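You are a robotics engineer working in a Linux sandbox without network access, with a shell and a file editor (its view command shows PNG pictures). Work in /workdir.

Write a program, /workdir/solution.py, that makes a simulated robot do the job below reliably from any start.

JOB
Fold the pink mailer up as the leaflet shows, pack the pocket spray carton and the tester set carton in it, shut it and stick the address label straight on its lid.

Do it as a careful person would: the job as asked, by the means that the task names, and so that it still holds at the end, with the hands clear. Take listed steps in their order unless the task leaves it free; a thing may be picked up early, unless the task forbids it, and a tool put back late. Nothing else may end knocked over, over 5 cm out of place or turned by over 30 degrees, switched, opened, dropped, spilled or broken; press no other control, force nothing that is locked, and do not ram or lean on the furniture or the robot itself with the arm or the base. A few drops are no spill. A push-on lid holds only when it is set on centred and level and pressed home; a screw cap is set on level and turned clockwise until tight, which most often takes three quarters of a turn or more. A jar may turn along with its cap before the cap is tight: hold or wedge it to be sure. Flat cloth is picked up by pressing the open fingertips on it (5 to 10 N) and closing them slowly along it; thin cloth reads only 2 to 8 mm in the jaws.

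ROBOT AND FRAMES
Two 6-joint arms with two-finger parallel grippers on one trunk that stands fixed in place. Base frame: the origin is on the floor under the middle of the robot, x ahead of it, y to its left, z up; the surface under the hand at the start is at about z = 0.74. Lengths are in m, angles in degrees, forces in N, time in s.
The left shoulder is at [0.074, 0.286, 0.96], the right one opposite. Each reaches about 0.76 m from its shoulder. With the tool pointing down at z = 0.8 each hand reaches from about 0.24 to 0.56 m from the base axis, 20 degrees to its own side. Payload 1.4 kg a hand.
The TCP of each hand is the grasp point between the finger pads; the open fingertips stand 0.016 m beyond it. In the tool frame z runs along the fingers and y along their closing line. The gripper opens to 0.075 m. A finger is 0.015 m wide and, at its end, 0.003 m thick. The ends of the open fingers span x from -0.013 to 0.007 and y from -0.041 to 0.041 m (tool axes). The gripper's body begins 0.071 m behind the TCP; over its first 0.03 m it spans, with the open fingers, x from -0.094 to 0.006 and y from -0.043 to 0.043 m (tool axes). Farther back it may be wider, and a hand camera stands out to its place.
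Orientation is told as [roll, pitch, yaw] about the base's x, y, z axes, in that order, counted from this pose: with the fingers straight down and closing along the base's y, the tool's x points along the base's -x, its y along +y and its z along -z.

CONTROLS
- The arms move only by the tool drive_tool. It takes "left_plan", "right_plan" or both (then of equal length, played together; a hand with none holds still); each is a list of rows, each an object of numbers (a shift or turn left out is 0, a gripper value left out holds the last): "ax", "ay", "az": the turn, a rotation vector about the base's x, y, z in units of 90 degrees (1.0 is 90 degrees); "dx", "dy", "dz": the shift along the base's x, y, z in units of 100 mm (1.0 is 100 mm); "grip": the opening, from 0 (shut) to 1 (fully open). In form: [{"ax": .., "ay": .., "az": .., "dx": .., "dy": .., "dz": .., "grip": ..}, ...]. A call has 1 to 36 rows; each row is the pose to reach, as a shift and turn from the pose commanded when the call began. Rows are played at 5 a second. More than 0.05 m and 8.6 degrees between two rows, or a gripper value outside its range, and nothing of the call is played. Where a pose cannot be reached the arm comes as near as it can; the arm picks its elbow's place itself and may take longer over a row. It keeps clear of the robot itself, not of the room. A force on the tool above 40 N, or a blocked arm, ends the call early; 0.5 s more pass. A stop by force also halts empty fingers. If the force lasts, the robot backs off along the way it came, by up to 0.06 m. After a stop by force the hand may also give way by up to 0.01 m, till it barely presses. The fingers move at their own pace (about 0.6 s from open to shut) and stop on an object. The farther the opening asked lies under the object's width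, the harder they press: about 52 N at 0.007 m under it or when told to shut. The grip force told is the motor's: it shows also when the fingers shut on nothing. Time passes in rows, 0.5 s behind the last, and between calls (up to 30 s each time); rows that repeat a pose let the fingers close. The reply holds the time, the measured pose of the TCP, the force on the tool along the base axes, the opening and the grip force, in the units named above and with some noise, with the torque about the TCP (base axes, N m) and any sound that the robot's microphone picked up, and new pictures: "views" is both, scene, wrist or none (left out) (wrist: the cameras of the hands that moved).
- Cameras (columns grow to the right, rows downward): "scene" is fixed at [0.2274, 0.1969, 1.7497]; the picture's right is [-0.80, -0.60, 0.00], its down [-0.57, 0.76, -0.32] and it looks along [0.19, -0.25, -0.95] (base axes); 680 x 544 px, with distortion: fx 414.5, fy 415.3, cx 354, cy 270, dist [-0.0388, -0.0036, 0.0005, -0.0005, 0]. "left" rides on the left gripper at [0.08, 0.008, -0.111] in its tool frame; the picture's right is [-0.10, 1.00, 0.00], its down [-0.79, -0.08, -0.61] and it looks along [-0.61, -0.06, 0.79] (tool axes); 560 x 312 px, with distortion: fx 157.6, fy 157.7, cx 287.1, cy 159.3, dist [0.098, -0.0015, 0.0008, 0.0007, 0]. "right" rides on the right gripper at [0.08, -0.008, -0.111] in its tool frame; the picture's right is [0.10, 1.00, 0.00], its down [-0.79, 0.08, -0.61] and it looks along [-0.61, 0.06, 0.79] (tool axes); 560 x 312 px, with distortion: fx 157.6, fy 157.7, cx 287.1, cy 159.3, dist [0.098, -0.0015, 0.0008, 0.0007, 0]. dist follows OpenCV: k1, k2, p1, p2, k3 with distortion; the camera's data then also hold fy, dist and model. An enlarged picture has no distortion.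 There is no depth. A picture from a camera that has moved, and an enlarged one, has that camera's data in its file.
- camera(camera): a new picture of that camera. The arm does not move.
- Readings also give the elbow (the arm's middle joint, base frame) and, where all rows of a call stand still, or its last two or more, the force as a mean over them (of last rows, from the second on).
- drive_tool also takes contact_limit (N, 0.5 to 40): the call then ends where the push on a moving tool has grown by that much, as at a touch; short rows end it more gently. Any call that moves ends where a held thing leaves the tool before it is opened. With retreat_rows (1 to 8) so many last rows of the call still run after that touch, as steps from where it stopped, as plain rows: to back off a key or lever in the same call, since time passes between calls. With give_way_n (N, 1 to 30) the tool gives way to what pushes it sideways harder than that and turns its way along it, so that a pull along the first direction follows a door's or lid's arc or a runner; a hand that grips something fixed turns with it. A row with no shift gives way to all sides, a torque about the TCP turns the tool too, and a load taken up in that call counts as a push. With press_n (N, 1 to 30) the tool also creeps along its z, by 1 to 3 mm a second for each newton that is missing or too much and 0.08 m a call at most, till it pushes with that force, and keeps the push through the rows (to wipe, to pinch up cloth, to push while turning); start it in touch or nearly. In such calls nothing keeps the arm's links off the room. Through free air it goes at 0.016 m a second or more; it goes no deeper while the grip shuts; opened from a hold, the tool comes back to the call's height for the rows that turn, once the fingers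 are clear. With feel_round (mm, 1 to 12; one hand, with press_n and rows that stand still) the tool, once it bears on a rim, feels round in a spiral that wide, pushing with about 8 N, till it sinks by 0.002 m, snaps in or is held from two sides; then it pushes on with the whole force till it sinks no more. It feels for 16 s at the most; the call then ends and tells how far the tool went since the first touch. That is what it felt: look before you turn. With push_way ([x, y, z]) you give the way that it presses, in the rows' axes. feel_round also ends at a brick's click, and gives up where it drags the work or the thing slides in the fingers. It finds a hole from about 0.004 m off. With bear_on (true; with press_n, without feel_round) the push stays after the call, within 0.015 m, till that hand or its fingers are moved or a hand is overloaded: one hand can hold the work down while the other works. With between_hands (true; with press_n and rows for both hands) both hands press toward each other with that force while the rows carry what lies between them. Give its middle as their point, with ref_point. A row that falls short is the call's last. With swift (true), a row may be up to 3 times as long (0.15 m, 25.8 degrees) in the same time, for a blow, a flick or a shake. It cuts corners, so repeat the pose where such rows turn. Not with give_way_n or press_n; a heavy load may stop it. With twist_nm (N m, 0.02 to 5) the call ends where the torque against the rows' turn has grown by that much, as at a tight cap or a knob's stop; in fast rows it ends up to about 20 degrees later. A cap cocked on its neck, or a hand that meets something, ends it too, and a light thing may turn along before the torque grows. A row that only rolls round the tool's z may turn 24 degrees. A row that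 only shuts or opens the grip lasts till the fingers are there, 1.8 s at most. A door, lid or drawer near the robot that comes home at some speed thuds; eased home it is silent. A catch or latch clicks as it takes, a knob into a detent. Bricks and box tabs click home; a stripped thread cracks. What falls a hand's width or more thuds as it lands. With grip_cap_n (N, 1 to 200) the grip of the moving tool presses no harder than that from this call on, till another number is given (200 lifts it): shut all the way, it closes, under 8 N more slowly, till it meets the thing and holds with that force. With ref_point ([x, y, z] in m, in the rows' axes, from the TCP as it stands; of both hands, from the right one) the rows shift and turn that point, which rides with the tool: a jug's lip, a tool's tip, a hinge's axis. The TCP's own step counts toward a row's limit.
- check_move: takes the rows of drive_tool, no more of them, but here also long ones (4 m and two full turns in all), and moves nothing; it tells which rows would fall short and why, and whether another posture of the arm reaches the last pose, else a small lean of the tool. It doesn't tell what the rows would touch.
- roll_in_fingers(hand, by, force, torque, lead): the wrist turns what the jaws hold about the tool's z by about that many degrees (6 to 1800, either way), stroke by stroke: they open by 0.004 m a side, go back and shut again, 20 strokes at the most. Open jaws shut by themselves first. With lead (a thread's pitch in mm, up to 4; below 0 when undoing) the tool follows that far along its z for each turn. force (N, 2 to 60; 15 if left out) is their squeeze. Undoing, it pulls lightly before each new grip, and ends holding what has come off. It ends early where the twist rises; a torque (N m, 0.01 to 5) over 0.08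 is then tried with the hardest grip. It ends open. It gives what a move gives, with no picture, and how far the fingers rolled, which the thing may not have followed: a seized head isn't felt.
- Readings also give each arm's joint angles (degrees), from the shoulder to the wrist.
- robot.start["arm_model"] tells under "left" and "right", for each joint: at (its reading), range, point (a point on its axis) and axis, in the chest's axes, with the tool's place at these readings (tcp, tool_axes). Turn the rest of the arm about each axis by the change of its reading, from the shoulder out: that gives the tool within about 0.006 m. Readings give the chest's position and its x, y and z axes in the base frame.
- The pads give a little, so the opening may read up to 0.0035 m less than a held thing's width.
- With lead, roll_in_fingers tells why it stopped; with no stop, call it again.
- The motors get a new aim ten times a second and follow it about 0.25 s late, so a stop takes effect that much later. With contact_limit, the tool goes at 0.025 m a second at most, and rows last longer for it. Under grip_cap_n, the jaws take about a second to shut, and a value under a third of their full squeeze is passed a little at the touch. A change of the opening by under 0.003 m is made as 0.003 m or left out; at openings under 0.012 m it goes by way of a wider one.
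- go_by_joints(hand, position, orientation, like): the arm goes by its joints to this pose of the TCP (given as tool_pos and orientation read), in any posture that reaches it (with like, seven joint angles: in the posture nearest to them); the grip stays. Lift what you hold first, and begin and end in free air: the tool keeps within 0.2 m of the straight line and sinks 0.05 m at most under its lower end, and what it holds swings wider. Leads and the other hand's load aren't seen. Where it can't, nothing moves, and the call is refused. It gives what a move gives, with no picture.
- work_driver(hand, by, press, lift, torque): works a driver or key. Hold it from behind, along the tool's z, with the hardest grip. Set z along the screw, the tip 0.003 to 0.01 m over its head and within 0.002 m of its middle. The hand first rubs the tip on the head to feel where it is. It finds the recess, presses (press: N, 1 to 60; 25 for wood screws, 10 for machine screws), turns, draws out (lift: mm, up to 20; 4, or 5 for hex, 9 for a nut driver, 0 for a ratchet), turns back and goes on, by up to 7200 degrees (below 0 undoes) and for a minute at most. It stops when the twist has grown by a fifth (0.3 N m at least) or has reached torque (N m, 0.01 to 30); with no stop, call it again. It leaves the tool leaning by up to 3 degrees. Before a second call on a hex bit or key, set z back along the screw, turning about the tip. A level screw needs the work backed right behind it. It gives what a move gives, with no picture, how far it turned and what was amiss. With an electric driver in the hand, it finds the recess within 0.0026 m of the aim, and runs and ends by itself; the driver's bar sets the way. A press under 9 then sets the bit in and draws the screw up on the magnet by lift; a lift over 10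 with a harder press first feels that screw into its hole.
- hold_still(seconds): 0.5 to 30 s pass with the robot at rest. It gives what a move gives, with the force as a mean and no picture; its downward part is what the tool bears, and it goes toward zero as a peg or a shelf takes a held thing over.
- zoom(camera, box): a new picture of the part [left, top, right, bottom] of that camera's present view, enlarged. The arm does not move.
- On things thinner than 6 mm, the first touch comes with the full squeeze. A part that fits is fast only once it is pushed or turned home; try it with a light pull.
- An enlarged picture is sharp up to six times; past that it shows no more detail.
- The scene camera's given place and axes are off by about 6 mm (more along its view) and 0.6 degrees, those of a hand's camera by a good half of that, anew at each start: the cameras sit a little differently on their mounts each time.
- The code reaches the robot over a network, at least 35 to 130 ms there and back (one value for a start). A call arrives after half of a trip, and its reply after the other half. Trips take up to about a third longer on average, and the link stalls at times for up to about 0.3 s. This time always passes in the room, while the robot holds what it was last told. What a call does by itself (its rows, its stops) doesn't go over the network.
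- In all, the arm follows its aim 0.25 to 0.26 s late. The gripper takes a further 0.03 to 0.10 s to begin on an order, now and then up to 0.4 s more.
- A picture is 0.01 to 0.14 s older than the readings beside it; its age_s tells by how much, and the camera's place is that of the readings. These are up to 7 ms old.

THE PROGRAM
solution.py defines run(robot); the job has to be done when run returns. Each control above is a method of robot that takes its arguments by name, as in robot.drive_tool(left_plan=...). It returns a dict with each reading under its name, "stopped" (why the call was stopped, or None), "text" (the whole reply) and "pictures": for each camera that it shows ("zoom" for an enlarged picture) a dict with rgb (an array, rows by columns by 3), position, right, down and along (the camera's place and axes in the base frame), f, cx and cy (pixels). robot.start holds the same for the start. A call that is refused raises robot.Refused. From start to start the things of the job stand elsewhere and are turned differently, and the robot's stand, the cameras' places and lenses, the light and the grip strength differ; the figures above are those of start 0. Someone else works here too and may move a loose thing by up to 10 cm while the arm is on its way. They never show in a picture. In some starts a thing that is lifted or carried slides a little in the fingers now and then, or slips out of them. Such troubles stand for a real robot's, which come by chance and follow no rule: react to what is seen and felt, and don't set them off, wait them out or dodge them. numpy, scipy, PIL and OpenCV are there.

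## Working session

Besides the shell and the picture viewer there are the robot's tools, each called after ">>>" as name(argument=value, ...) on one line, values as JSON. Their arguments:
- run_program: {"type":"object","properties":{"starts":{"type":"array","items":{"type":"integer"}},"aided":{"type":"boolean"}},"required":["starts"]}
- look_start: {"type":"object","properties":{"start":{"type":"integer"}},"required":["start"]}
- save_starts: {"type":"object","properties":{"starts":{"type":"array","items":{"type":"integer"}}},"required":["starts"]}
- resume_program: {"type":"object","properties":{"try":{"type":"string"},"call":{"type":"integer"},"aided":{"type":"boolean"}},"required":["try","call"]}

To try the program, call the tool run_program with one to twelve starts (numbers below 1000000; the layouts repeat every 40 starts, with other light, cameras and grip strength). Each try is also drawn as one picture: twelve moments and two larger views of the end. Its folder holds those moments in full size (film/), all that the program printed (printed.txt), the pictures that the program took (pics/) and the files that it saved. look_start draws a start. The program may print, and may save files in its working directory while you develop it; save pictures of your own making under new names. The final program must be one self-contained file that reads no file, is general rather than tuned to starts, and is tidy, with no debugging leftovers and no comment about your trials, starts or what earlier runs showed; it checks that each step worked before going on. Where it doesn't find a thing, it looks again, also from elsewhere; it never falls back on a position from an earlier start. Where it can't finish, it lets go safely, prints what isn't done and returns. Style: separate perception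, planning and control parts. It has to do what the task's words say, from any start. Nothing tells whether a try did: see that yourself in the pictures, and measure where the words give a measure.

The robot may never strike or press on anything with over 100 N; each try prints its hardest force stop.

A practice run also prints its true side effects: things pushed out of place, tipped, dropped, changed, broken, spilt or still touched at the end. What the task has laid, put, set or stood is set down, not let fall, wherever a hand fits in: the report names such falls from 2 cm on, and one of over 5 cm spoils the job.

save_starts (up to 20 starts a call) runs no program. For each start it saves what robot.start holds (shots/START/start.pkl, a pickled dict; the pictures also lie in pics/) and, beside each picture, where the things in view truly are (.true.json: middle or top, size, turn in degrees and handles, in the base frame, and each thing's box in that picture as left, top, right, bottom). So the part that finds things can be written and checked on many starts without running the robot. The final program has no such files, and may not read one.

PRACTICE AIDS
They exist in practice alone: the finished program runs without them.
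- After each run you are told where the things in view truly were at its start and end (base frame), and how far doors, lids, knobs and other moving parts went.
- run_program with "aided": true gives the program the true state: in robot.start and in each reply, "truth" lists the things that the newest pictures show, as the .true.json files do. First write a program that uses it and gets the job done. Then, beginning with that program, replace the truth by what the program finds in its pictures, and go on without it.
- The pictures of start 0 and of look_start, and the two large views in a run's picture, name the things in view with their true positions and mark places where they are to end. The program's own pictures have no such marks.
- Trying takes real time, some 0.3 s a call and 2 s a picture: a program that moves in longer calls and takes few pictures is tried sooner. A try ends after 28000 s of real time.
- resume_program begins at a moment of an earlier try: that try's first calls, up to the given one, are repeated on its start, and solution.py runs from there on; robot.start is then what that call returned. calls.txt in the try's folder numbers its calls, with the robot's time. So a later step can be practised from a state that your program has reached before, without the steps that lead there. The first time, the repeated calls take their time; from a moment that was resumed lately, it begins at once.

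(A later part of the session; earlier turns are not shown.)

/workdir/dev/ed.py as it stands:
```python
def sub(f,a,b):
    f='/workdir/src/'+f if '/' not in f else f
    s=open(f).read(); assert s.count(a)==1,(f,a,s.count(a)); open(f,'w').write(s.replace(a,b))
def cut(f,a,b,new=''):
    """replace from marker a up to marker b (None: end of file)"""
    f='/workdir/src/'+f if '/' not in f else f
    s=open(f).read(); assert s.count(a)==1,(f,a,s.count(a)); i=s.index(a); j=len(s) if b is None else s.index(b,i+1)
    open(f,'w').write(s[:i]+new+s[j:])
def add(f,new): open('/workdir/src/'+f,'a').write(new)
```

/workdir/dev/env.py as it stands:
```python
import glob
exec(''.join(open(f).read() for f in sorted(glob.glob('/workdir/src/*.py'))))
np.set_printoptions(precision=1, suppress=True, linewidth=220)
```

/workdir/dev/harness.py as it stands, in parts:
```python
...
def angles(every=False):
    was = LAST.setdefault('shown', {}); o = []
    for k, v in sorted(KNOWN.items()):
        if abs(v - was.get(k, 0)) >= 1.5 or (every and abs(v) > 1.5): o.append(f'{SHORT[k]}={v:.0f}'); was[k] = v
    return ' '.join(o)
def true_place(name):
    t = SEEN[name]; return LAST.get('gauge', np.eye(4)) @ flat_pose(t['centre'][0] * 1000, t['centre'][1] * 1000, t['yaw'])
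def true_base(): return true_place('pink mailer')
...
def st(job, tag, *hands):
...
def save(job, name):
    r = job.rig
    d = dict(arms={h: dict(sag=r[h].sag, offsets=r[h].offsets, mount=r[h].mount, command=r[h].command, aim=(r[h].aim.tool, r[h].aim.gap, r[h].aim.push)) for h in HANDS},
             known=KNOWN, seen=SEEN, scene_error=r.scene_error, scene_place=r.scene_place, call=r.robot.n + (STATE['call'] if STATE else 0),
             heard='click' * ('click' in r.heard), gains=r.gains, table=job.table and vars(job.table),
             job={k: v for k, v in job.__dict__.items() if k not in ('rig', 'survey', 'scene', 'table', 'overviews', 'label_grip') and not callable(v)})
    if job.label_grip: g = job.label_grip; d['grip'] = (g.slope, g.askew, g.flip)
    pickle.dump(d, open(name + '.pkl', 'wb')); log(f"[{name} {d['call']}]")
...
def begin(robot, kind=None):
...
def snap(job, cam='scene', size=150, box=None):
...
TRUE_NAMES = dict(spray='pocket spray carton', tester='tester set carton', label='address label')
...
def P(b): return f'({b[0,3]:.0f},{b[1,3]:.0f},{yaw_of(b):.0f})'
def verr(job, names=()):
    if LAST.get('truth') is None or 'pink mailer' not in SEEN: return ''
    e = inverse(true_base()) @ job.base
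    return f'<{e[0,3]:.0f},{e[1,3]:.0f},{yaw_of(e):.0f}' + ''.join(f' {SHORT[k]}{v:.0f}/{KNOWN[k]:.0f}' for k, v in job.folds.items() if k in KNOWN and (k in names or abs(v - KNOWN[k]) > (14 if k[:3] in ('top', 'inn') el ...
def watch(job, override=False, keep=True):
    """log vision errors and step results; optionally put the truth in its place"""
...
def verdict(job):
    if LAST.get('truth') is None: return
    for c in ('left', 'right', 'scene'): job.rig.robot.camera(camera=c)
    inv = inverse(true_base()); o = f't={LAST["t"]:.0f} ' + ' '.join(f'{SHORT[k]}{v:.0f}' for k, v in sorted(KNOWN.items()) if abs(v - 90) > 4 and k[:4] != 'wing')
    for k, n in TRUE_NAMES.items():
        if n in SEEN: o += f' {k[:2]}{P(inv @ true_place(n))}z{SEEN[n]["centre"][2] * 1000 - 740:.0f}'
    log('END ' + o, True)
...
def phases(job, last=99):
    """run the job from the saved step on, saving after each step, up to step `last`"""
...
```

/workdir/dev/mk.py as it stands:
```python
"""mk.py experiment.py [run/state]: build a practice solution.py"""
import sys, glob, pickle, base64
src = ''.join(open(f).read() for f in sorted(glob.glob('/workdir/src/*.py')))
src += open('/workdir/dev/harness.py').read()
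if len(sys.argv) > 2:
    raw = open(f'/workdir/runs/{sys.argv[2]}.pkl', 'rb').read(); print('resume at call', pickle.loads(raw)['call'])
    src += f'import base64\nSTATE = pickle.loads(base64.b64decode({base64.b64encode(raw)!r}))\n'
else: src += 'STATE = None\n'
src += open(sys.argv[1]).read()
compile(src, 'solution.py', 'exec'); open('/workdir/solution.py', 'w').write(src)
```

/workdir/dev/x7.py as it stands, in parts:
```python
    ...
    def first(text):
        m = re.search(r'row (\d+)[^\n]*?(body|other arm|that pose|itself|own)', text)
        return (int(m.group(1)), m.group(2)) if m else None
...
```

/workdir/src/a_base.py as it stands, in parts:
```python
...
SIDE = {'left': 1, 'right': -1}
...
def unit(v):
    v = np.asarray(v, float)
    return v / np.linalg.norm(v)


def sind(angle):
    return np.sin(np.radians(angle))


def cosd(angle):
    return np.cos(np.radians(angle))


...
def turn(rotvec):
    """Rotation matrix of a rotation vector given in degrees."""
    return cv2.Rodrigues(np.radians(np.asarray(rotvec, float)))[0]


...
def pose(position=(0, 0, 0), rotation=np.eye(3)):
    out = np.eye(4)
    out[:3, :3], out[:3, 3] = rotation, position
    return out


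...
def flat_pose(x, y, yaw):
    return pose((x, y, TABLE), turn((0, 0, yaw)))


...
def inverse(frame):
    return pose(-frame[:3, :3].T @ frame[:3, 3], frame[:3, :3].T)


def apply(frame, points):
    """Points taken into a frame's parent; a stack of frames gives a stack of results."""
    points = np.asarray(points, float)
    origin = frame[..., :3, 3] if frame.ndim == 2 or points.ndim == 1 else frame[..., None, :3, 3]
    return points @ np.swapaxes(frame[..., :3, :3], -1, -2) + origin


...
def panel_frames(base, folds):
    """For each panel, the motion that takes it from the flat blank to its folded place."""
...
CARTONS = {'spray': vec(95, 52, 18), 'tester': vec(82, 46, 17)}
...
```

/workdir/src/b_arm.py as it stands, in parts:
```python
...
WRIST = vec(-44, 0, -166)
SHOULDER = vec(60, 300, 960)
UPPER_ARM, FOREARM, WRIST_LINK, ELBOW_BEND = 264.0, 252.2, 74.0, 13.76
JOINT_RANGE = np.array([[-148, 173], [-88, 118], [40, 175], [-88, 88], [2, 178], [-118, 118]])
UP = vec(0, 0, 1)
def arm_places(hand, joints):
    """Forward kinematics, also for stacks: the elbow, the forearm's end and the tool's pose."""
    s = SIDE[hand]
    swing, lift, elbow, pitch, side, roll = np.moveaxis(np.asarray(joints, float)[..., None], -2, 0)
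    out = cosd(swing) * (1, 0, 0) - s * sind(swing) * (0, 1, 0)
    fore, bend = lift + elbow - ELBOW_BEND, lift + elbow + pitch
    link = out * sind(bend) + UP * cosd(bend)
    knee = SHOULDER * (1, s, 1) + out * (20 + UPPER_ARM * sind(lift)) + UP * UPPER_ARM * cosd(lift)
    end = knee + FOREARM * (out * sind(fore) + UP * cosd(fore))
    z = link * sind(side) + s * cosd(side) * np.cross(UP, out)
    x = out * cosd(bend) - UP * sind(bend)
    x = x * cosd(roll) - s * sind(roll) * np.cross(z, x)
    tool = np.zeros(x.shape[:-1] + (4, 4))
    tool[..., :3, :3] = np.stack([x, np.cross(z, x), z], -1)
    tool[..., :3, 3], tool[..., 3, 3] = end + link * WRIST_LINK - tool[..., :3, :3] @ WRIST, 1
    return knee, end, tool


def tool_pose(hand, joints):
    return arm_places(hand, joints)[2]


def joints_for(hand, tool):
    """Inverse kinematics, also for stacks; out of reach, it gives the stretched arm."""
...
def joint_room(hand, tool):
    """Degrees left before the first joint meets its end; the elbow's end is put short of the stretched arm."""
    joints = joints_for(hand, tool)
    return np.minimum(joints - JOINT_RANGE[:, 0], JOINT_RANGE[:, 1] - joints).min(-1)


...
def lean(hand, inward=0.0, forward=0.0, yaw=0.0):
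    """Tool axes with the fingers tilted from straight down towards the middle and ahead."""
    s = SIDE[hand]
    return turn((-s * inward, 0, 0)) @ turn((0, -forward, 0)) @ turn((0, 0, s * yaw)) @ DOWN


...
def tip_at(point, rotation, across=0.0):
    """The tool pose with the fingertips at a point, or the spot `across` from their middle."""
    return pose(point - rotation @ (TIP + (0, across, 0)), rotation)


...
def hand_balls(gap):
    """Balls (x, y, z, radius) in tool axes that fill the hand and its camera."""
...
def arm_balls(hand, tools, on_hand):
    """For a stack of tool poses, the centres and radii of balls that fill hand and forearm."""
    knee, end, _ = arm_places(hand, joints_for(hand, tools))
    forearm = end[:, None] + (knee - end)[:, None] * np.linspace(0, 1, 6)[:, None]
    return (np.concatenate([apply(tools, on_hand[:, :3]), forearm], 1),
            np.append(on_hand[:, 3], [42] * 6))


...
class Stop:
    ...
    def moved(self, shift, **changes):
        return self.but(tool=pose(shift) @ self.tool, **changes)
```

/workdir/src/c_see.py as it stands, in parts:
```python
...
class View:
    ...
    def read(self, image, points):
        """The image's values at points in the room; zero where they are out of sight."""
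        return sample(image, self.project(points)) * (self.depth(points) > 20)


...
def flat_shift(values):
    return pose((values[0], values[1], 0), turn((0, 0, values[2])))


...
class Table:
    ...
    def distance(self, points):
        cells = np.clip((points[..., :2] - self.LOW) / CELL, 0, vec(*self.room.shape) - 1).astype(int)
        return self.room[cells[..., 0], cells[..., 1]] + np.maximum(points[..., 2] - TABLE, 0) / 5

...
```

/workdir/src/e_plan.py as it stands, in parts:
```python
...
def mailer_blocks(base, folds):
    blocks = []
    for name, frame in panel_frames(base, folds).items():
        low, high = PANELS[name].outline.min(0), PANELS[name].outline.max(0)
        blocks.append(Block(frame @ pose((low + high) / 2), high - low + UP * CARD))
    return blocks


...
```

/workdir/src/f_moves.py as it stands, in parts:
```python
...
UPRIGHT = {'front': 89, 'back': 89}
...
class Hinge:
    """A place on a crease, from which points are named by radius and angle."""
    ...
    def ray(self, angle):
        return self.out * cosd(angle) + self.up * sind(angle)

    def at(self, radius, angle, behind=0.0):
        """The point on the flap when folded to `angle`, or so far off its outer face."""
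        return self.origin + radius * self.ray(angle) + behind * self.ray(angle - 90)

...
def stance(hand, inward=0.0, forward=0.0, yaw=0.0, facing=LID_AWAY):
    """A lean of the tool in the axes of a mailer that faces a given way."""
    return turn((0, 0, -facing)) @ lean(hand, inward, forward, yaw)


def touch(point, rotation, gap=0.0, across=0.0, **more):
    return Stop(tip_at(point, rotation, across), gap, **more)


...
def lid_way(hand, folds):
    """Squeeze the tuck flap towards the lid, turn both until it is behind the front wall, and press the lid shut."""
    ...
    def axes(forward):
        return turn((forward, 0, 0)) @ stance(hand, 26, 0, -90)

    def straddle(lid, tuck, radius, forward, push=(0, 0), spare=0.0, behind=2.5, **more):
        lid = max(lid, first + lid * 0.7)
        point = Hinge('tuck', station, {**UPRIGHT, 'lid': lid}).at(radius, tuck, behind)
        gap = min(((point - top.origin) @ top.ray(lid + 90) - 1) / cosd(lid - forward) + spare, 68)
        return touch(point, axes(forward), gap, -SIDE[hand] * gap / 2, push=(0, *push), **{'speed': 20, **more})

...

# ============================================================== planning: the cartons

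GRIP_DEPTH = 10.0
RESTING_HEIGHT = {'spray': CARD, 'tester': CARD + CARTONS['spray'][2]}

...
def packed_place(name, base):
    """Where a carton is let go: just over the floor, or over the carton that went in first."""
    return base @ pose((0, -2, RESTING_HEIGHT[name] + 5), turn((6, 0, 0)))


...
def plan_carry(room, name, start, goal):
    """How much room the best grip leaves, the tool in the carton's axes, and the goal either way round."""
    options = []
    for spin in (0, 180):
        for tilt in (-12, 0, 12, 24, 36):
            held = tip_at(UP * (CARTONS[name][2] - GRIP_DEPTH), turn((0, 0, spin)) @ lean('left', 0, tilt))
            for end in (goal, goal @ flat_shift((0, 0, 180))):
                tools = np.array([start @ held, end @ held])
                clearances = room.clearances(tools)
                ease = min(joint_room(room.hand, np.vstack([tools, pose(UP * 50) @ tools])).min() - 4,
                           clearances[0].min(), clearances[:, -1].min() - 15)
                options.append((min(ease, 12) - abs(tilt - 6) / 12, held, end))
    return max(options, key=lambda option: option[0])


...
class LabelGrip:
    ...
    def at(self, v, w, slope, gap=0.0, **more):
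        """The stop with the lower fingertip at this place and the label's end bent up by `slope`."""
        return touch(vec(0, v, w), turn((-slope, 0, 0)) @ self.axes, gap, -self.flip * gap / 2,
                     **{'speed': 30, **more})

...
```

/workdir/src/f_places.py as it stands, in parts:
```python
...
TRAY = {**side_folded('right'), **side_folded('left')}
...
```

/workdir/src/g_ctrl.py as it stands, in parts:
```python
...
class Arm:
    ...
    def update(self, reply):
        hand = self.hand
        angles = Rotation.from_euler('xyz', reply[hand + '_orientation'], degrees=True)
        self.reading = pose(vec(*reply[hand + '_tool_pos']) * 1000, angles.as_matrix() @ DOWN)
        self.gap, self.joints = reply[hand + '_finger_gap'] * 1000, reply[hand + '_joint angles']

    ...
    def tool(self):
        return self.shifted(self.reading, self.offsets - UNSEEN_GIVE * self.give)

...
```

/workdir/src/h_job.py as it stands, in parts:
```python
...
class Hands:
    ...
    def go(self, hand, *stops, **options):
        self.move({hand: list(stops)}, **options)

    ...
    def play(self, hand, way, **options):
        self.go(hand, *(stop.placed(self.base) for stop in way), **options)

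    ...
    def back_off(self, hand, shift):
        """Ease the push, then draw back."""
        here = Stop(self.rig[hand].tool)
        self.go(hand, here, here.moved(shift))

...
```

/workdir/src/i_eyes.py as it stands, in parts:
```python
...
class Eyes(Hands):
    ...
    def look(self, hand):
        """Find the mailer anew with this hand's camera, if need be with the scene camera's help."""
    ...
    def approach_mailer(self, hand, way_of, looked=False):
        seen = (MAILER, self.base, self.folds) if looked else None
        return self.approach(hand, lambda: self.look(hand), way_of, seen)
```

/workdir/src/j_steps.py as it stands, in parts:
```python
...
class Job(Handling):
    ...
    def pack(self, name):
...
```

View /tmp/m.png

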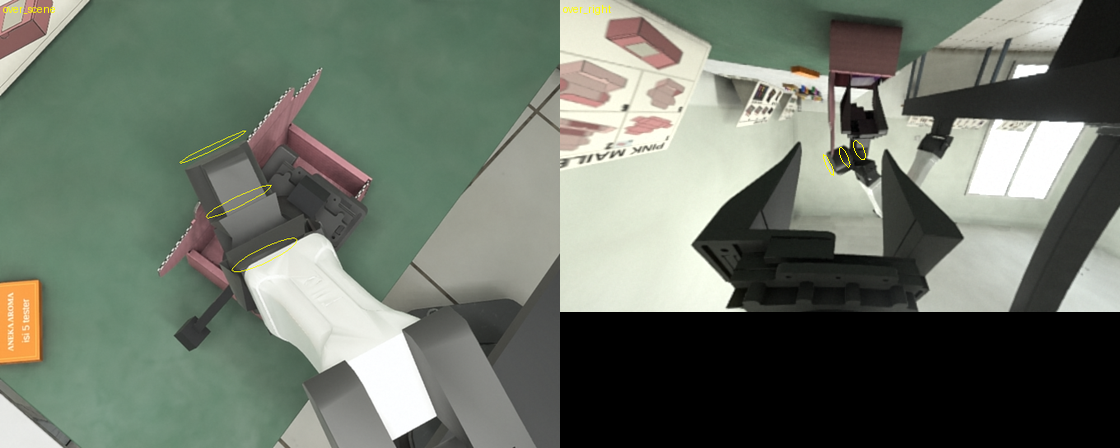

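```bash
cd /workdir && grep -o "^[a-z_A-Z]* [a-z]*.*leant on[^)]*" runs/1[2-4]*/log.txt | sed -E 's/(log.txt:[a-zA-Z_]* [a-z_]*).*!\(/\1 /' | cut -c6-110; grep -n "class Stage" -A75 src/f_places.py | head -130
```

```text
144_start10/log.txt:pack spray the left forearm leant on something, up to 5 N
38:class Stage:
39-    """The room that the mailer in one state and the hands' ways on it take up, in its axes."""
40-
41-    def __init__(self, facing, folds, ways, carried=BASE_CORNERS):
42-        self.facing, self.carried, self.tools = facing, carried, {}
43-        card = MAILER.points('edge', np.eye(4), folds)
44-        self.card, self.hands = thinned(np.c_[card, np.zeros(len(card))]), np.zeros((0, 4))
45-        for hand, way in ways.items():
46-            self.tools[hand] = np.array([stop.tool for stop in way])
47-            for stop in way:
48-                balls = np.vstack([GUARD_BALL, hand_balls(stop.gap)])
49-                self.hands = np.vstack([self.hands, np.c_[apply(stop.tool, balls[:, :3]), balls[:, 3]]])
50-        self.hands = thinned(self.hands)
51-        low = self.hands[(self.hands[:, 3] < GUARD_BALL[3]) & (self.hands[:, 2] - self.hands[:, 3] < 90)]
52-        self.balls = np.vstack([self.card, low])
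53-
54-    @staticmethod
55-    def clearance(block, bases, balls):
56-        return (block.distance(apply(bases, balls[:, :3])) - balls[:, 3]).min(-1, initial=500)
57-
58-    def costs(self, bases, table, places):
59-        """How ill each of a stack of poses suits the stage, by cause."""
60-        costs = {'edge': shortfall(table.inset(apply(bases, self.carried)).min(-1), 12, 4),
61-                 'back': crowding(self.clearance(table, bases, self.card)),
62-                 'trunk': shortfall(self.clearance(TRUNK, bases, self.hands), 22, 3)
63-                 + shortfall(self.clearance(TRUNK, bases, self.card), -15, 12)}
64-        for hand, tools in self.tools.items():
65-            costs[hand] = shortfall(joint_room(hand, bases[:, None] @ tools).min(-1), 12, 2.5)
66-        for name, place in places.items():
67-            near = crowding(self.clearance(thing_block(name, place), bases, self.balls))
68-            costs[name] = np.minimum(near, 14) if name in CARTONS else near
69-        return costs
70-
71-    def rating(self, bases, table, places):
72-        """All costs together, with that of lying far from the middle or turned aside."""
73-        askew = wrap(np.degrees(np.arctan2(bases[:, 1, 0], bases[:, 0, 0])) - self.facing)
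74-        return (sum(self.costs(bases, table, places).values()) + (askew / 8) ** 2
75-                + (np.linalg.norm(bases[:, :2, 3] - BEST_SPOT, axis=1) / 70) ** 2)
76-
77-    def best_place(self, table, places):
78-        bases = candidate_places(self.facing)
79-        return bases[self.rating(bases, table, places).argmin()]
80-
81-    def swept(self, bases):
82-        """The balls in the room that are low enough to meet a carton."""
83-        low = self.balls[self.balls[:, 2] - self.balls[:, 3] < 28]
84-        return thinned(np.c_[apply(bases, low[:, :3]).reshape(-1, 3), np.tile(low[:, 3], len(bases))], 10)
85-
86-
87-def side_stage(hand):
88-    """One hand folds the ears and the double wall on its side while the other holds the mailer."""
89-    holder, (scoop, lifts) = OTHER[hand], scoop_way(hand)
90-    holds = holding_way(holder, 'front', WALLS_UP) + holding_way(holder, 'lid', WALLS_UP) * (hand == 'right')
91-    return Stage(LID_AWAY, {**WALLS_UP, **(side_folded('right') if hand == 'left' else {})}, {
92-        holder: holds + [holds[-1].moved(UP * lifts[0])],
93-        hand: ear_way(hand, 'front') + ear_way(hand, 'back') + scoop + roll_way(hand) + click_way(hand)})
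94-
95-
96-def wall_stage():
97-    holding = [stop.moved((sway, 0, 0)) for stop in hold_down_way('left') for sway in (0, -14)]
98-    left = sum(prise_way(), []) + back_wall_way() + holding
99-    return Stage(LID_LEFT, {}, {'left': left, 'right': sum(front_wall_way(), hold_down_way('right'))},
100-                 np.vstack([BASE_CORNERS * (0.8, 1, 1), (0, TUCK_END + 5, 0)]))
101-
102-
103-def lid_stage(hand, grip=None):
104-    """Both hands fold the wings, `hand` shuts the lid and the right one lays the label."""
105-    ways = {each: holding_way(each, 'tuck', TRAY) + wing_way(each) for each in HANDS}
106-    ways[hand] += tuck_way(hand) + lid_way(hand, {'tuck': 48})
107-    ways[OTHER[hand]] += anchor_way(OTHER[hand])
108-    if grip:
109-        ways['right'] += [stop.placed(LABEL_SPOT) for stop in grip.lay_way()]
110-    return Stage(LID_AWAY, TRAY, ways)
111-
112-
113-def plan_label(table, label, bases):
```

```bash
cd /workdir && cat > /tmp/t.py <<'E'
exec(open('/workdir/dev/env.py').read())
np.set_printoptions(precision=0, suppress=True, linewidth=200)
def housing(hand, tools):
    j = joints_for(hand, tools); s = SIDE[hand]
    swing, lift, elbow, pitch = [j[..., k:k+1] for k in range(4)]
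    out = cosd(swing) * (1, 0, 0) - s * sind(swing) * (0, 1, 0); bend = lift + elbow + pitch
    return apply(tools, WRIST) - 62 * (out * cosd(bend) - UP * sind(bend))
for b in [(408,77,-90),(380,20,-90),(440,120,-90),(420,-40,-90),(405,90,-75)]:
  base = flat_pose(*b); folds = {**TRAY, 'lid': 4}
  tuck = dict(zip(panel_frames(base, folds), mailer_blocks(base, folds)))
  for lean_u in (6, 12):
    print(b, lean_u, end=': ')
    for flip in (0, 180):
      for tilt in (-12, 0, 12, 24, 36):
        goal = base @ pose((0, -2, RESTING_HEIGHT['spray'] + 5), turn((lean_u, 0, 0))) @ flat_shift((0,0,flip))
        t = goal @ tip_at(UP * 8, lean('left', 0, tilt))
        h = housing('left', t)
        print(f"{flip}/{tilt}:{min(x.distance(h) for x in tuck.values())-33:.0f}(j{joint_room('left', t):.0f})", end=' ')
    print()
E
python /tmp/t.py
```

```text
(408, 77, -90) 6: 0/-12:-2(j37) 0/0:-15(j50) 0/12:-20(j61) 0/24:-21(j60) 0/36:-24(j56) 180/-12:-27(j5) 180/0:-25(j-0) 180/12:-21(j-7) 180/24:-17(j-14) 180/36:-9(j-22) 
(408, 77, -90) 12: 0/-12:13(j44) 0/0:5(j58) 0/12:2(j64) 0/24:1(j56) 0/36:-3(j50) 180/-12:-8(j4) 180/0:-4(j-2) 180/12:-0(j-8) 180/24:3(j-16) 180/36:10(j-25) 
(380, 20, -90) 6: 0/-12:1(j29) 0/0:-6(j45) 0/12:-14(j59) 0/24:-14(j65) 0/36:-17(j56) 180/-12:-22(j-6) 180/0:-19(j-10) 180/12:-15(j-16) 180/24:-10(j-22) 180/36:-4(j-30) 
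(380, 20, -90) 12: 0/-12:17(j36) 0/0:13(j52) 0/12:8(j65) 0/24:8(j59) 0/36:5(j50) 180/-12:-2(j-6) 180/0:2(j-12) 180/12:6(j-18) 180/24:11(j-25) 180/36:16(j-34) 
(440, 120, -90) 6: 0/-12:-3(j39) 0/0:-22(j50) 0/12:-25(j56) 0/24:-26(j52) 0/36:-28(j48) 180/-12:-30(j13) 180/0:-28(j7) 180/12:-26(j1) 180/24:-22(j-6) 180/36:-11(j-14) 
(440, 120, -90) 12: 0/-12:11(j48) 0/0:-1(j59) 0/12:-2(j56) 0/24:-4(j52) 0/36:-7(j48) 180/-12:-11(j12) 180/0:-8(j7) 180/12:-5(j0) 180/24:-2(j-8) 180/36:5(j-17) 
(420, -40, -90) 6: 0/-12:1(j-26) 0/0:-5(j11) 0/12:-13(j32) 0/24:-12(j47) 0/36:-14(j59) 180/-12:-20(j-9) 180/0:-17(j-13) 180/12:-14(j-18) 180/24:-9(j-24) 180/36:-3(j-31) 
(420, -40, -90) 12: 0/-12:18(j-17) 0/0:14(j22) 0/12:10(j41) 0/24:10(j55) 0/36:7(j65) 180/-12:0(j-10) 180/0:4(j-14) 180/12:8(j-20) 180/24:12(j-27) 180/36:16(j-35) 
(405, 90, -75) 6: 0/-12:4(j32) 0/0:-0(j48) 0/12:-10(j63) 0/24:-10(j58) 0/36:-12(j48) 180/-12:-19(j-11) 180/0:-15(j-16) 180/12:-11(j-21) 180/24:-5(j-28) 180/36:0(j-35) 
(405, 90, -75) 12: 0/-12:21(j38) 0/0:19(j55) 0/12:13(j64) 0/24:12(j53) 0/36:9(j43) 180/-12:2(j-12) 180/0:6(j-18) 180/12:11(j-24) 180/24:16(j-31) 180/36:20(j-39) 
```

```bash
cd /workdir && cat > /tmp/e.py <<'E'
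exec(open('/workdir/dev/ed.py').read())
sub('b_arm.py', '''    """Forward kinematics, also for stacks: the elbow, the forearm's end and the tool's pose."""''',
 '''    """Forward kinematics, also for stacks: the elbow, the forearm's end, the wrist's motor and the tool's pose."""''')
sub('b_arm.py', '''    x = out * cosd(bend) - UP * sind(bend)
    x = x * cosd(roll) - s * sind(roll) * np.cross(z, x)
''', '''    back = out * cosd(bend) - UP * sind(bend)
    x = back * cosd(roll) - s * sind(roll) * np.cross(z, back)
''')
sub('b_arm.py', "    return knee, end, tool\n", "    return knee, end, end + link * WRIST_LINK - back * WRIST_MOTOR, tool\n")
sub('b_arm.py', "    return arm_places(hand, joints)[2]", "    return arm_places(hand, joints)[-1]")
sub('b_arm.py', "UPPER_ARM, FOREARM, WRIST_LINK, ELBOW_BEND = 264.0, 252.2, 74.0, 13.76", "UPPER_ARM, FOREARM, WRIST_LINK, WRIST_MOTOR, ELBOW_BEND = 264.0, 252.2, 74.0, 62.0, 13.76")
sub('b_arm.py', "    knee, end, _ = arm_places(hand, joints_for(hand, tools))", "    knee, end, motor, _ = arm_places(hand, joints_for(hand, tools))")
sub('b_arm.py', "apply(tools, on_hand[:, :3]), forearm], 1),\n            np.append(on_hand[:, 3], [42] * 6))", "apply(tools, on_hand[:, :3]), motor[:, None], forearm], 1),\n            np.append(on_hand[:, 3], [35] + [42] * 6))")
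sub('f_moves.py', '''    """Where a carton is let go: just over the floor, or over the carton that went in first."""
    return base @ pose((0, -2, RESTING_HEIGHT[name] + 5), turn((6, 0, 0)))''',
'''    """Where a carton is let go: on the floor or on the first one, tilted so that the wrist clears the lid."""
    return base @ pose((0, 9, RESTING_HEIGHT[name] + 8), turn((17, 0, 0)))''')
E
python /tmp/e.py; grep -n "arm_places" src/*.py; cat > /tmp/t.py <<'E'
exec(open('/workdir/dev/env.py').read())
for b in [(408,77,-90),(380,20,-90),(440,120,-90),(420,-40,-90),(405,90,-105)]:
  base = flat_pose(*b); folds = {**TRAY, 'lid': 4}
  B = dict(zip(panel_frames(base, folds), mailer_blocks(base, folds)))
  for name in CARTONS:
    print(b, name, end=': ')
    for flip in (0, 180):
      for tilt in (-12, 0, 12, 24, 36):
        t = packed_place(name, base) @ flat_shift((0,0,flip)) @ tip_at(UP * 8, lean('left', 0, tilt))
        if joint_room('left', t) < 4: continue
        c, r = arm_balls('left', t[None], hand_balls(CARTONS[name][1])); c = c[0]
        f = lambda n, s: (B[n].distance(c[s]) - r[s]).min()
        print(f"{flip}/{tilt}: h{f('tuck', slice(-7,-6)):.0f} F{f('front', slice(0,-7)):.0f} B{min(f('back', slice(0,-7)),f('lid', slice(0,-7))):.0f} S{min(f('top+', slice(0,-7)), f('top-', slice(0,-7))):.0f}", end=' | ')
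    print()
E
python /tmp/t.py
```

```text
src/b_arm.py:14:def arm_places(hand, joints):
src/b_arm.py:33:    return arm_places(hand, joints)[-1]
src/b_arm.py:127:    knee, end, motor, _ = arm_places(hand, joints_for(hand, tools))
(408, 77, -90) spray: 0/-12: h31 F-12 B5 S-10 | 0/0: h8 F-7 B7 S-1 | 0/12: h7 F-8 B7 S19 | 0/24: h7 F-6 B7 S37 | 0/36: h2 F-9 B6 S21 | 180/-12: h-5 F-12 B5 S-10 | 
(408, 77, -90) tester: 0/-12: h31 F1 B7 S1 | 0/0: h9 F5 B9 S17 | 0/12: h14 F6 B9 S35 | 0/24: h14 F5 B8 S50 | 0/36: h8 F2 B7 S37 | 180/-12: h-5 F1 B7 S1 | 
(380, 20, -90) spray: 0/-12: h40 F-12 B5 S-10 | 0/0: h16 F-7 B7 S-1 | 0/12: h13 F-8 B7 S19 | 0/24: h13 F-6 B7 S37 | 0/36: h9 F-9 B6 S21 | 
(380, 20, -90) tester: 0/-12: h39 F1 B7 S1 | 0/0: h17 F5 B9 S17 | 0/12: h19 F6 B9 S35 | 0/24: h20 F5 B8 S50 | 0/36: h15 F2 B7 S37 | 
(440, 120, -90) spray: 0/-12: h24 F-12 B5 S-10 | 0/0: h2 F-7 B7 S-1 | 0/12: h3 F-8 B7 S19 | 0/24: h2 F-6 B7 S37 | 0/36: h-3 F-9 B6 S21 | 180/-12: h-8 F-12 B5 S-10 | 180/0: h-4 F-7 B7 S-1 | 
(440, 120, -90) tester: 0/-12: h23 F1 B7 S1 | 0/0: h4 F5 B9 S17 | 0/12: h10 F6 B9 S35 | 0/24: h10 F5 B8 S50 | 0/36: h2 F2 B7 S37 | 180/-12: h-8 F1 B7 S1 | 180/0: h-1 F5 B9 S17 | 
(420, -40, -90) spray: 0/0: h17 F-7 B7 S-1 | 0/12: h14 F-8 B7 S19 | 0/24: h15 F-6 B7 S37 | 0/36: h12 F-9 B6 S21 | 
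(420, -40, -90) tester: 0/0: h18 F5 B9 S17 | 0/12: h20 F6 B9 S35 | 0/24: h22 F5 B8 S50 | 0/36: h18 F2 B7 S37 | 
(405, 90, -105) spray: 0/-12: h15 F-12 B5 S-10 | 0/0: h-3 F-7 B7 S-1 | 0/12: h-1 F-8 B7 S19 | 0/24: h-3 F-6 B7 S37 | 0/36: h-8 F-9 B6 S21 | 180/-12: h-10 F-12 B5 S-10 | 180/0: h-7 F-7 B7 S-1 | 180/12: h-5 F-8 B7 S19 | 
(405, 90, -105) tester: 0/-12: h14 F1 B7 S1 | 0/0: h0 F5 B9 S17 | 0/12: h6 F6 B9 S35 | 0/24: h4 F5 B8 S50 | 0/36: h-5 F2 B7 S37 | 180/-12: h-11 F1 B7 S1 | 180/0: h-3 F5 B9 S17 | 180/12: h-1 F6 B9 S35 | 
```

```bash
cd /workdir && cat > /tmp/e.py <<'E'
exec(open('/workdir/dev/ed.py').read())
sub('f_moves.py', "pose((0, 9, RESTING_HEIGHT[name] + 8), turn((17, 0, 0)))", "pose((0, 12, RESTING_HEIGHT[name] + 8), turn((17, 0, 0)))")
sub('f_moves.py', "for tilt in (-12, 0, 12, 24, 36):", "for tilt in (0, 12, 24, 36):")
sub('f_moves.py', "abs(tilt - 6) / 12, held", "abs(tilt - 12) / 12, held")
E
python /tmp/e.py; cat > dev/x2.py <<'E'
def cart(job, tag, name):
    job.rig.robot.camera(camera='left'); job.rig.robot.camera(camera='scene')
    t = SEEN[TRUE_NAMES[name]]; e = inverse(true_base()) @ true_place(TRUE_NAMES[name])
    a = job.rig['left']; inv = inverse(true_base())
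    print(tag, P(e), f"z{t['centre'][2]*1000-740:.0f} tilt{t['tilt']}", 'lag', inv[:3,:3] @ a.lag, 'F', inv[:3,:3] @ a.load, f'g{a.gap:.0f}', 'z', inv[:3,:3] @ a.tool[:3,2]*10, P(true_base()), angles())
def run(robot):
    job = begin(robot); watch(job); OPT['stop'] = True
    def set_down(name, low):
        cart(job, 'above', name); job.go('left', low); cart(job, 'low', name)
    job.set_down = set_down
    for name in CARTONS: job.pack(name); cart(job, 'end', name)
    job.done = 15; job.folds.update(TRAY); phases(job, 20); verdict(job)
E
python dev/mk.py dev/x2.py 144_start10/s13
```

```text
resume at call 418
```

>>> resume_program(try="144_start10", call=418, aided=true)

```text
start 10: the program ran to its end; ended at 1164 s after 156 calls; force stops 0; side effects: none; picture: runs/147_start10/film.png
truly, at the start (base frame, m): pink mailer middle [0.519, 0.053, 0.741], turned 161.0 degrees; pocket spray carton middle [0.397, 0.32, 0.749], turned -111.0 degrees; pink mailer inside top [0.518, 0.049, 0.742], turned 161.0 degrees; tester set carton middle [0.558, 0.33, 0.748], turned -47.0 degrees; address label middle [0.433, -0.325, 0.815], turned -90.0 degrees; pink mailer right lid wing middle [0.374, -0.067, 0.741], turned to 0.0 degrees (shut 90.0, open 0.0); pink mailer right inner wall middle [0.349, 0.111, 0.741], turned to -0.0 degrees (shut 90.0, open 0.0); pink mailer right back ear middle [0.393, 0.013, 0.741], turned to 0.0 degrees (shut 90.0, open 0.0); pink mailer right wall top middle [0.378, 0.101, 0.741], turned to -0.0 degrees (shut 90.0, open 0.0); pink mailer tuck flap middle [0.443, -0.17, 0.741], turned to -0.0 degrees (shut 90.0, open 0.0); pink mailer right outer wall middle [0.409, 0.091, 0.741], turned to -0.0 degrees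 (shut 90.0, open 0.0); pink mailer lid middle [0.467, -0.098, 0.741], turned to -0.0 degrees (shut 90.0, open 0.0); pink mailer right front ear middle [0.444, 0.162, 0.741], turned to -0.0 degrees (shut 90.0, open 0.0); pink mailer back wall middle [0.493, -0.023, 0.741], turned to -0.0 degrees (shut 90.0, open 0.0); label feeder middle [0.476, -0.325, 0.777], turned -90.0 degrees; pink mailer front wall middle [0.545, 0.129, 0.741], turned to 0.0 degrees (shut 90.0, open 0.0)
truly, at the end (base frame, m): address label middle [0.433, -0.325, 0.815], turned -90.0 degrees; label feeder middle [0.476, -0.325, 0.777], turned -90.0 degrees; pink mailer left wall top middle [0.398, 0.094, 0.8], turned to 84.2 degrees (shut 90.0, open 0.0); pink mailer right wall top middle [0.396, -0.075, 0.8], turned to 85.4 degrees (shut 90.0, open 0.0)
truly, parts that move: pink mailer right lid wing turns from 90 (shut) to 0 (open) degrees: 0 at the start, 0 to 161.7 on the way, 95.8 at the end; pink mailer right inner wall turns from 90 (shut) to 0 (open) degrees: -0 at the start, -0 to 95.5 on the way, 93.8 at the end; pink mailer right back ear turns from 90 (shut) to 0 (open) degrees: 0 at the start, 0 to 89.4 on the way, 89.4 at the end; pink mailer right wall top turns from 90 (shut) to 0 (open) degrees: -0 at the start, -0 to 85.8 on the way, 85.4 at the end; pink mailer tuck flap turns from 90 (shut) to 0 (open) degrees: -0 at the start, -3.1 to 120 on the way, 88.1 at the end; pink mailer right outer wall turns from 90 (shut) to 0 (open) degrees: -0 at the start, -0 to 90.1 on the way, 89.5 at the end; pink mailer lid turns from 90 (shut) to 0 (open) degrees: -0 at the start, -12.5 to 91.5 on the way, 91.5 at the end; pink mailer right front ear turns from 90 (shut) to 0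 (open) degrees: -0 at the start, -0 to -0 on the way, -0 at the end
above (-6,-19,180) z85 tilt17 lag [2.5 4.2 5.6] F [-0.2 -0.1  0.8] g52 z [ 5.8  2.2 -7.8] (408,77,-90) 
low (0,16,180) z30 tilt19 lag [-3.9 -5.7 -7.3] F [ 0.3  0.7 -2.2] g52 z [ 6.   2.5 -7.6] (403,77,-90) 
end (1,21,179) z11 tilt0 lag [-1.1 -2.1  1.3] F [-0.1 -0.4  0.7] g74 z [ 0.1  5.7 -8.2] (403,78,-90) 
above (-4,-15,-1) z108 tilt17 lag [ 1.3 -0.4 -0.8] F [-0.  -0.4 -0.2] g46 z [ 4.1  2.5 -8.8] (403,78,-90) 
low (-2,4,-0) z39 tilt17 lag [-0.2  1.2  0.1] F [ 0.1  1.  -0.7] g46 z [ 4.1  2.7 -8.7] (403,78,-90) 
end (-2,6,-1) z29 tilt0 lag [-3.2  0.3 -0.8] F [-0.2  0.3  0.2] g73 z [ 0.1  1.9 -9.8] (403,78,-90) 
END t=1163 i-95 t+85 t-84 sp(2,21,180)z11 te(-1,6,-0)z29 la(334,42,1)z75
```

```bash
cd /workdir && cat > dev/x2.py <<'E'
def run(robot):
    job = begin(robot); watch(job); OPT['stop'] = True
    hand = 'left'
    way = job.approach_mailer(hand, lambda: lid_way(hand, job.folds)); print(job.folds['lid'], job.folds['tuck'], P(job.base), verr(job))
    for k, s in enumerate(way[:15], 1):
        job.go(hand, s, grip_cap_n=10)
        if k > 1: st(job, k, hand)
        if k in (8, 11, 13, 15): snap(job, size=90)
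E
python dev/mk.py dev/x2.py 144_start10/s19
```

```text
resume at call 556
```

>>> resume_program(try="144_start10", call=556, aided=true)

```text
start 10: the program ran to its end; ended at 1182 s after 56 calls; force stops 0; side effects: order box lid is still touched; pocket spray carton was let fall 3 cm into its place; picture: runs/148_start10/film.png
truly, at the start (base frame, m): pink mailer middle [0.519, 0.053, 0.741], turned 161.0 degrees; pocket spray carton middle [0.397, 0.32, 0.749], turned -111.0 degrees; pink mailer inside top [0.518, 0.049, 0.742], turned 161.0 degrees; tester set carton middle [0.558, 0.33, 0.748], turned -47.0 degrees; address label middle [0.433, -0.325, 0.815], turned -90.0 degrees; pink mailer right lid wing middle [0.374, -0.067, 0.741], turned to 0.0 degrees (shut 90.0, open 0.0); pink mailer right inner wall middle [0.349, 0.111, 0.741], turned to -0.0 degrees (shut 90.0, open 0.0); pink mailer right back ear middle [0.393, 0.013, 0.741], turned to 0.0 degrees (shut 90.0, open 0.0); pink mailer right wall top middle [0.378, 0.101, 0.741], turned to -0.0 degrees (shut 90.0, open 0.0); pink mailer tuck flap middle [0.443, -0.17, 0.741], turned to -0.0 degrees (shut 90.0, open 0.0); pink mailer right outer wall middle [0.409, 0.091, 0.741], turned to -0.0 degrees (shut 90.0, open 0.0); pink mailer lid middle [0.467, -0.098, 0.741], turned to -0.0 degrees (shut 90.0, open 0.0); pink mailer right front ear middle [0.444, 0.162, 0.741], turned to -0.0 degrees (shut 90.0, open 0.0); pink mailer back wall middle [0.493, -0.023, 0.741], turned to -0.0 degrees (shut 90.0, open 0.0); label feeder middle [0.476, -0.325, 0.777], turned -90.0 degrees; pink mailer front wall middle [0.545, 0.129, 0.741], turned to 0.0 degrees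 (shut 90.0, open 0.0)
truly, at the end (base frame, m): pink mailer middle [0.398, 0.007, 0.741], turned -89.0 degrees; address label middle [0.433, -0.325, 0.815], turned -90.0 degrees; pink mailer tuck flap middle [0.354, 0.007, 0.82], turned to 105.7 degrees (shut 90.0, open 0.0); pink mailer lid middle [0.404, 0.007, 0.823], turned to 61.2 degrees (shut 90.0, open 0.0); pink mailer front wall middle [0.347, 0.007, 0.77], turned to 89.6 degrees (shut 90.0, open 0.0); pink mailer left lid wing middle [0.392, 0.083, 0.804], turned to 94.1 degrees (shut 90.0, open 0.0); pink mailer left wall top middle [0.397, 0.092, 0.8], turned to 84.3 degrees (shut 90.0, open 0.0); pink mailer right lid wing middle [0.394, -0.068, 0.804], turned to 96.3 degrees (shut 90.0, open 0.0); pink mailer left front ear middle [0.368, 0.091, 0.769], turned to 89.4 degrees (shut 90.0, open 0.0); pink mailer left inner wall middle [0.397, 0.089, 0.772], turned to 95.0 degrees (shut 90.0, open 0.0); pink mailer back wall middle [0.449, 0.008, 0.771], turned to 91.3 degrees (shut 90.0, open 0.0); pink mailer left outer wall middle [0.397, 0.095, 0.771], turned to 89.6 degrees (shut 90.0, open 0.0); pink mailer right wall top middle [0.399, -0.077, 0.8], turned to 87.4 degrees (shut 90.0, open 0.0); pink mailer right inner wall middle [0.399, -0.074, 0.772], turned to 91.9 degrees (shut 90.0, open 0.0); pink mailer right outer wall middle [0.399, -0.08, 0.771], turned to 89.5 degrees (shut 90.0, open 0.0); label feeder middle [0.476, -0.325, 0.777], turned -90.0 degrees
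truly, parts that move: pink mailer right lid wing turns from 90 (shut) to 0 (open) degrees: 0 at the start, 0 to 162.3 on the way, 96.3 at the end; pink mailer right inner wall turns from 90 (shut) to 0 (open) degrees: -0 at the start, -0 to 95.2 on the way, 91.9 at the end; pink mailer right back ear turns from 90 (shut) to 0 (open) degrees: 0 at the start, 0 to 0 on the way, 0 at the end; pink mailer right wall top turns from 90 (shut) to 0 (open) degrees: -0 at the start, -0 to 87.5 on the way, 87.4 at the end; pink mailer tuck flap turns from 90 (shut) to 0 (open) degrees: -0 at the start, -3.1 to 132 on the way, 105.7 at the end; pink mailer right outer wall turns from 90 (shut) to 0 (open) degrees: -0 at the start, -0 to 90.2 on the way, 89.5 at the end; pink mailer lid turns from 90 (shut) to 0 (open) degrees: -0 at the start, -12.2 to 61.2 on the way, 61.2 at the end; pink mailer right front ear turns from 90 (shut) to 0 (open) degrees: -0 at the start, -0 to -0 on the way, -0 at the end
-0.7650758977973342 54.75342676434183 (398,4,-90) <-1,-3,-1 w+109/96>
2: l[-1 57 190] lag[-2 0 1] F[-1 -1 0] g70 box[1 3 0]y1 L=3 T=51
3: l[-2 32 174] lag[-1 -1 2] F[0 0 0] g64 box[1 3 0]y1 B=91 L=12 T=59
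4: l[-2 22 161] lag[-1 -2 0] F[0 0 -1] g64 box[1 3 0]y1 L=16 T=69
5: l[-2 16 151] lag[-1 -2 5] F[-1 1 -2] g58 box[1 3 0]y1 L=18 T=80
6: l[-3 14 138] lag[0 -1 4] F[0 1 -3] g52 box[1 3 0]y1 L=20 T=96
7: l[-3 11 127] lag[0 0 4] F[0 1 -3] g45 box[1 4 0]y1 L=22 T=111
8: l[-2 12 121] lag[-1 1 1] F[0 1 -2] g36 box[1 -2 0]y1 L=19 T=129
9: l[-1 6 115] lag[-2 -2 1] F[0 0 -2] g36 box[1 -2 0]y1 L=24 T=132
10: l[-1 0 108] lag[-2 -4 0] F[-1 -1 -2] g36 box[1 -2 0]y1 L=32
11: l[-1 -8 100] lag[-2 -3 -1] F[0 -1 -2] g36 box[1 -2 0]y1 L=41
12: l[-1 -14 90] lag[-2 -2 -2] F[0 0 -2] g36 box[1 -2 0]y1 L=51
13: l[-2 -18 80] lag[-1 -1 -2] F[0 0 -3] g36 box[1 -2 0]y1 L=61
14: l[-2 -22 81] lag[-1 -5 -3] F[0 0 -2] g42 box[2 -3 0]y1 T=119
15: l[-1 -28 80] lag[-2 -9 -5] F[0 0 -2] g60 box[2 -3 0]y1 T=106
```

View /workdir/runs/148_start10/snaps.png

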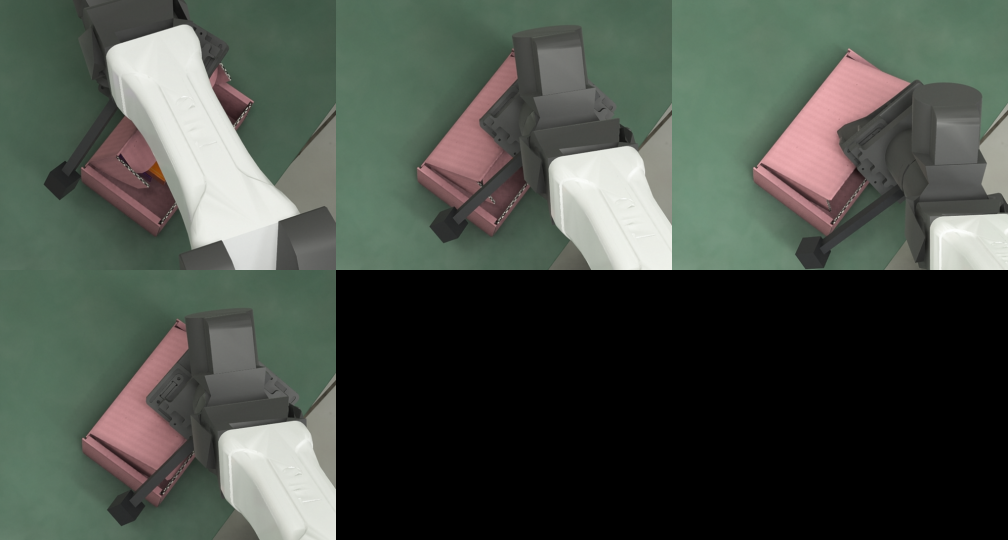

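```bash
cd /workdir && cat > /tmp/e.py <<'E'
exec(open('/workdir/dev/ed.py').read())
s = open('/workdir/src/f_moves.py').read()
a = s.index("    def straddle(lid, tuck"); b = s.index("\n\n\n# ============================================================== planning: the cartons")
new = '''    def straddle(lid, tuck, radius, lead, force=0.0, spare=0.0, behind=2.5, **more):
        """One finger on the tuck flap, pushing it towards the lid's crease, and the other over the lid."""
        lid = max(lid, min(first + lid * 0.7, 49) if force else first)
        point = Hinge('tuck', station, {**UPRIGHT, 'lid': lid}).at(radius, tuck, behind)
        forward, inwards = min(lid - lead, 36), unit(top.origin - point)
        gap = min(((point - top.origin) @ top.ray(lid + 90) - 1) / cosd(lid - forward) + spare, 68)
        push = inwards * force + np.cross(inwards, (1, 0, 0)) * np.clip((lid - first) / 11, -1.2, 2.4)
        return touch(point, axes(forward), gap, -SIDE[hand] * gap / 2, push=push, **{'speed': 20, **more})

    def press(angle, gap, forward, force, **more):
        return touch(top.at(64, angle, 1.5), axes(forward), gap, SIDE[hand] * gap / 2,
                     push=UP * -force, speed=30, **more)

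    home = [press(82, 68, 12, 4), press(90, 70, 15, 5), press(90, 70, 15, 10, rest=8),
            press(90, 70, 15, 0), press(90, 70, 15, 0).moved(UP * 70, speed=100)]
    if first > 70:
        return [press(first, 66, 20, 0).moved(UP * 30), *home]
    start = straddle(0, slack, 42, -6, spare=60, behind=22)
    return [start.moved(UP * 15), start, straddle(0, slack, 42, -6, spare=60, behind=5, speed=40),
            straddle(10, slack + 6, 42, 6, 0.3, 30), straddle(14, slack + 18, 42, 14, 1.5, 24),
            straddle(15, max(78, slack + 24), 42, 18, 3.1, 16), straddle(16, 95, 41, 22, 3.7, 9),
            straddle(18, 108, 39, 26, 3.8, 3, rest=0.4), straddle(20, 124, 38, 28, 2.2, rest=0.6),
            *(straddle(lid, 124, 38, 28, 1.7 - lid / 50, speed=30) for lid in (28, 38, 48, 57, 66)),
            press(71, 42, 24, 4), press(76, 58, 12, 4), *home]'''
open('/workdir/src/f_moves.py', 'w').write(s[:a] + new + s[b:])
E
python /tmp/e.py; cat > dev/x2.py <<'E'
def run(robot):
    job = begin(robot); watch(job); OPT['stop'] = True
    hand = 'left'
    way = job.approach_mailer(hand, lambda: lid_way(hand, job.folds))
    job.go(hand, *way[:3], grip_cap_n=10)
    top = Hinge('lid', -3); rot = turn((12, 0, 0)) @ stance(hand, 26, 0, -90)
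    job.play(hand, [touch(top.at(80, a, 1.5), turn((f, 0, 0)) @ stance(hand, 26, 0, -90), 60, 30, push=top.ray(a + 90) * 2, speed=40, rest=r) for a, f, r in ((10, -10, 0), (30, 0, 0), (50, 10, 0), (70, 15, 0), (88, 15, 8), (50, 10, 0))]); st(job, 'spoil', hand)
    job.back_off(hand, UP * 60); job.folds.update(lid=54, tuck=60); job.look(hand); st(job, 'rest'); save(job, 'h')
    way = job.approach_mailer(hand, lambda: lid_way(hand, job.folds)); print(job.folds['lid'], job.folds['tuck'], P(job.base), verr(job))
    for k, s in enumerate(way, 1):
        job.go(hand, s, grip_cap_n=10)
        if k > 1 and k not in (9, 10, 11): st(job, k, hand)
E
python dev/mk.py dev/x2.py 144_start10/s19
```

```text
resume at call 556
```

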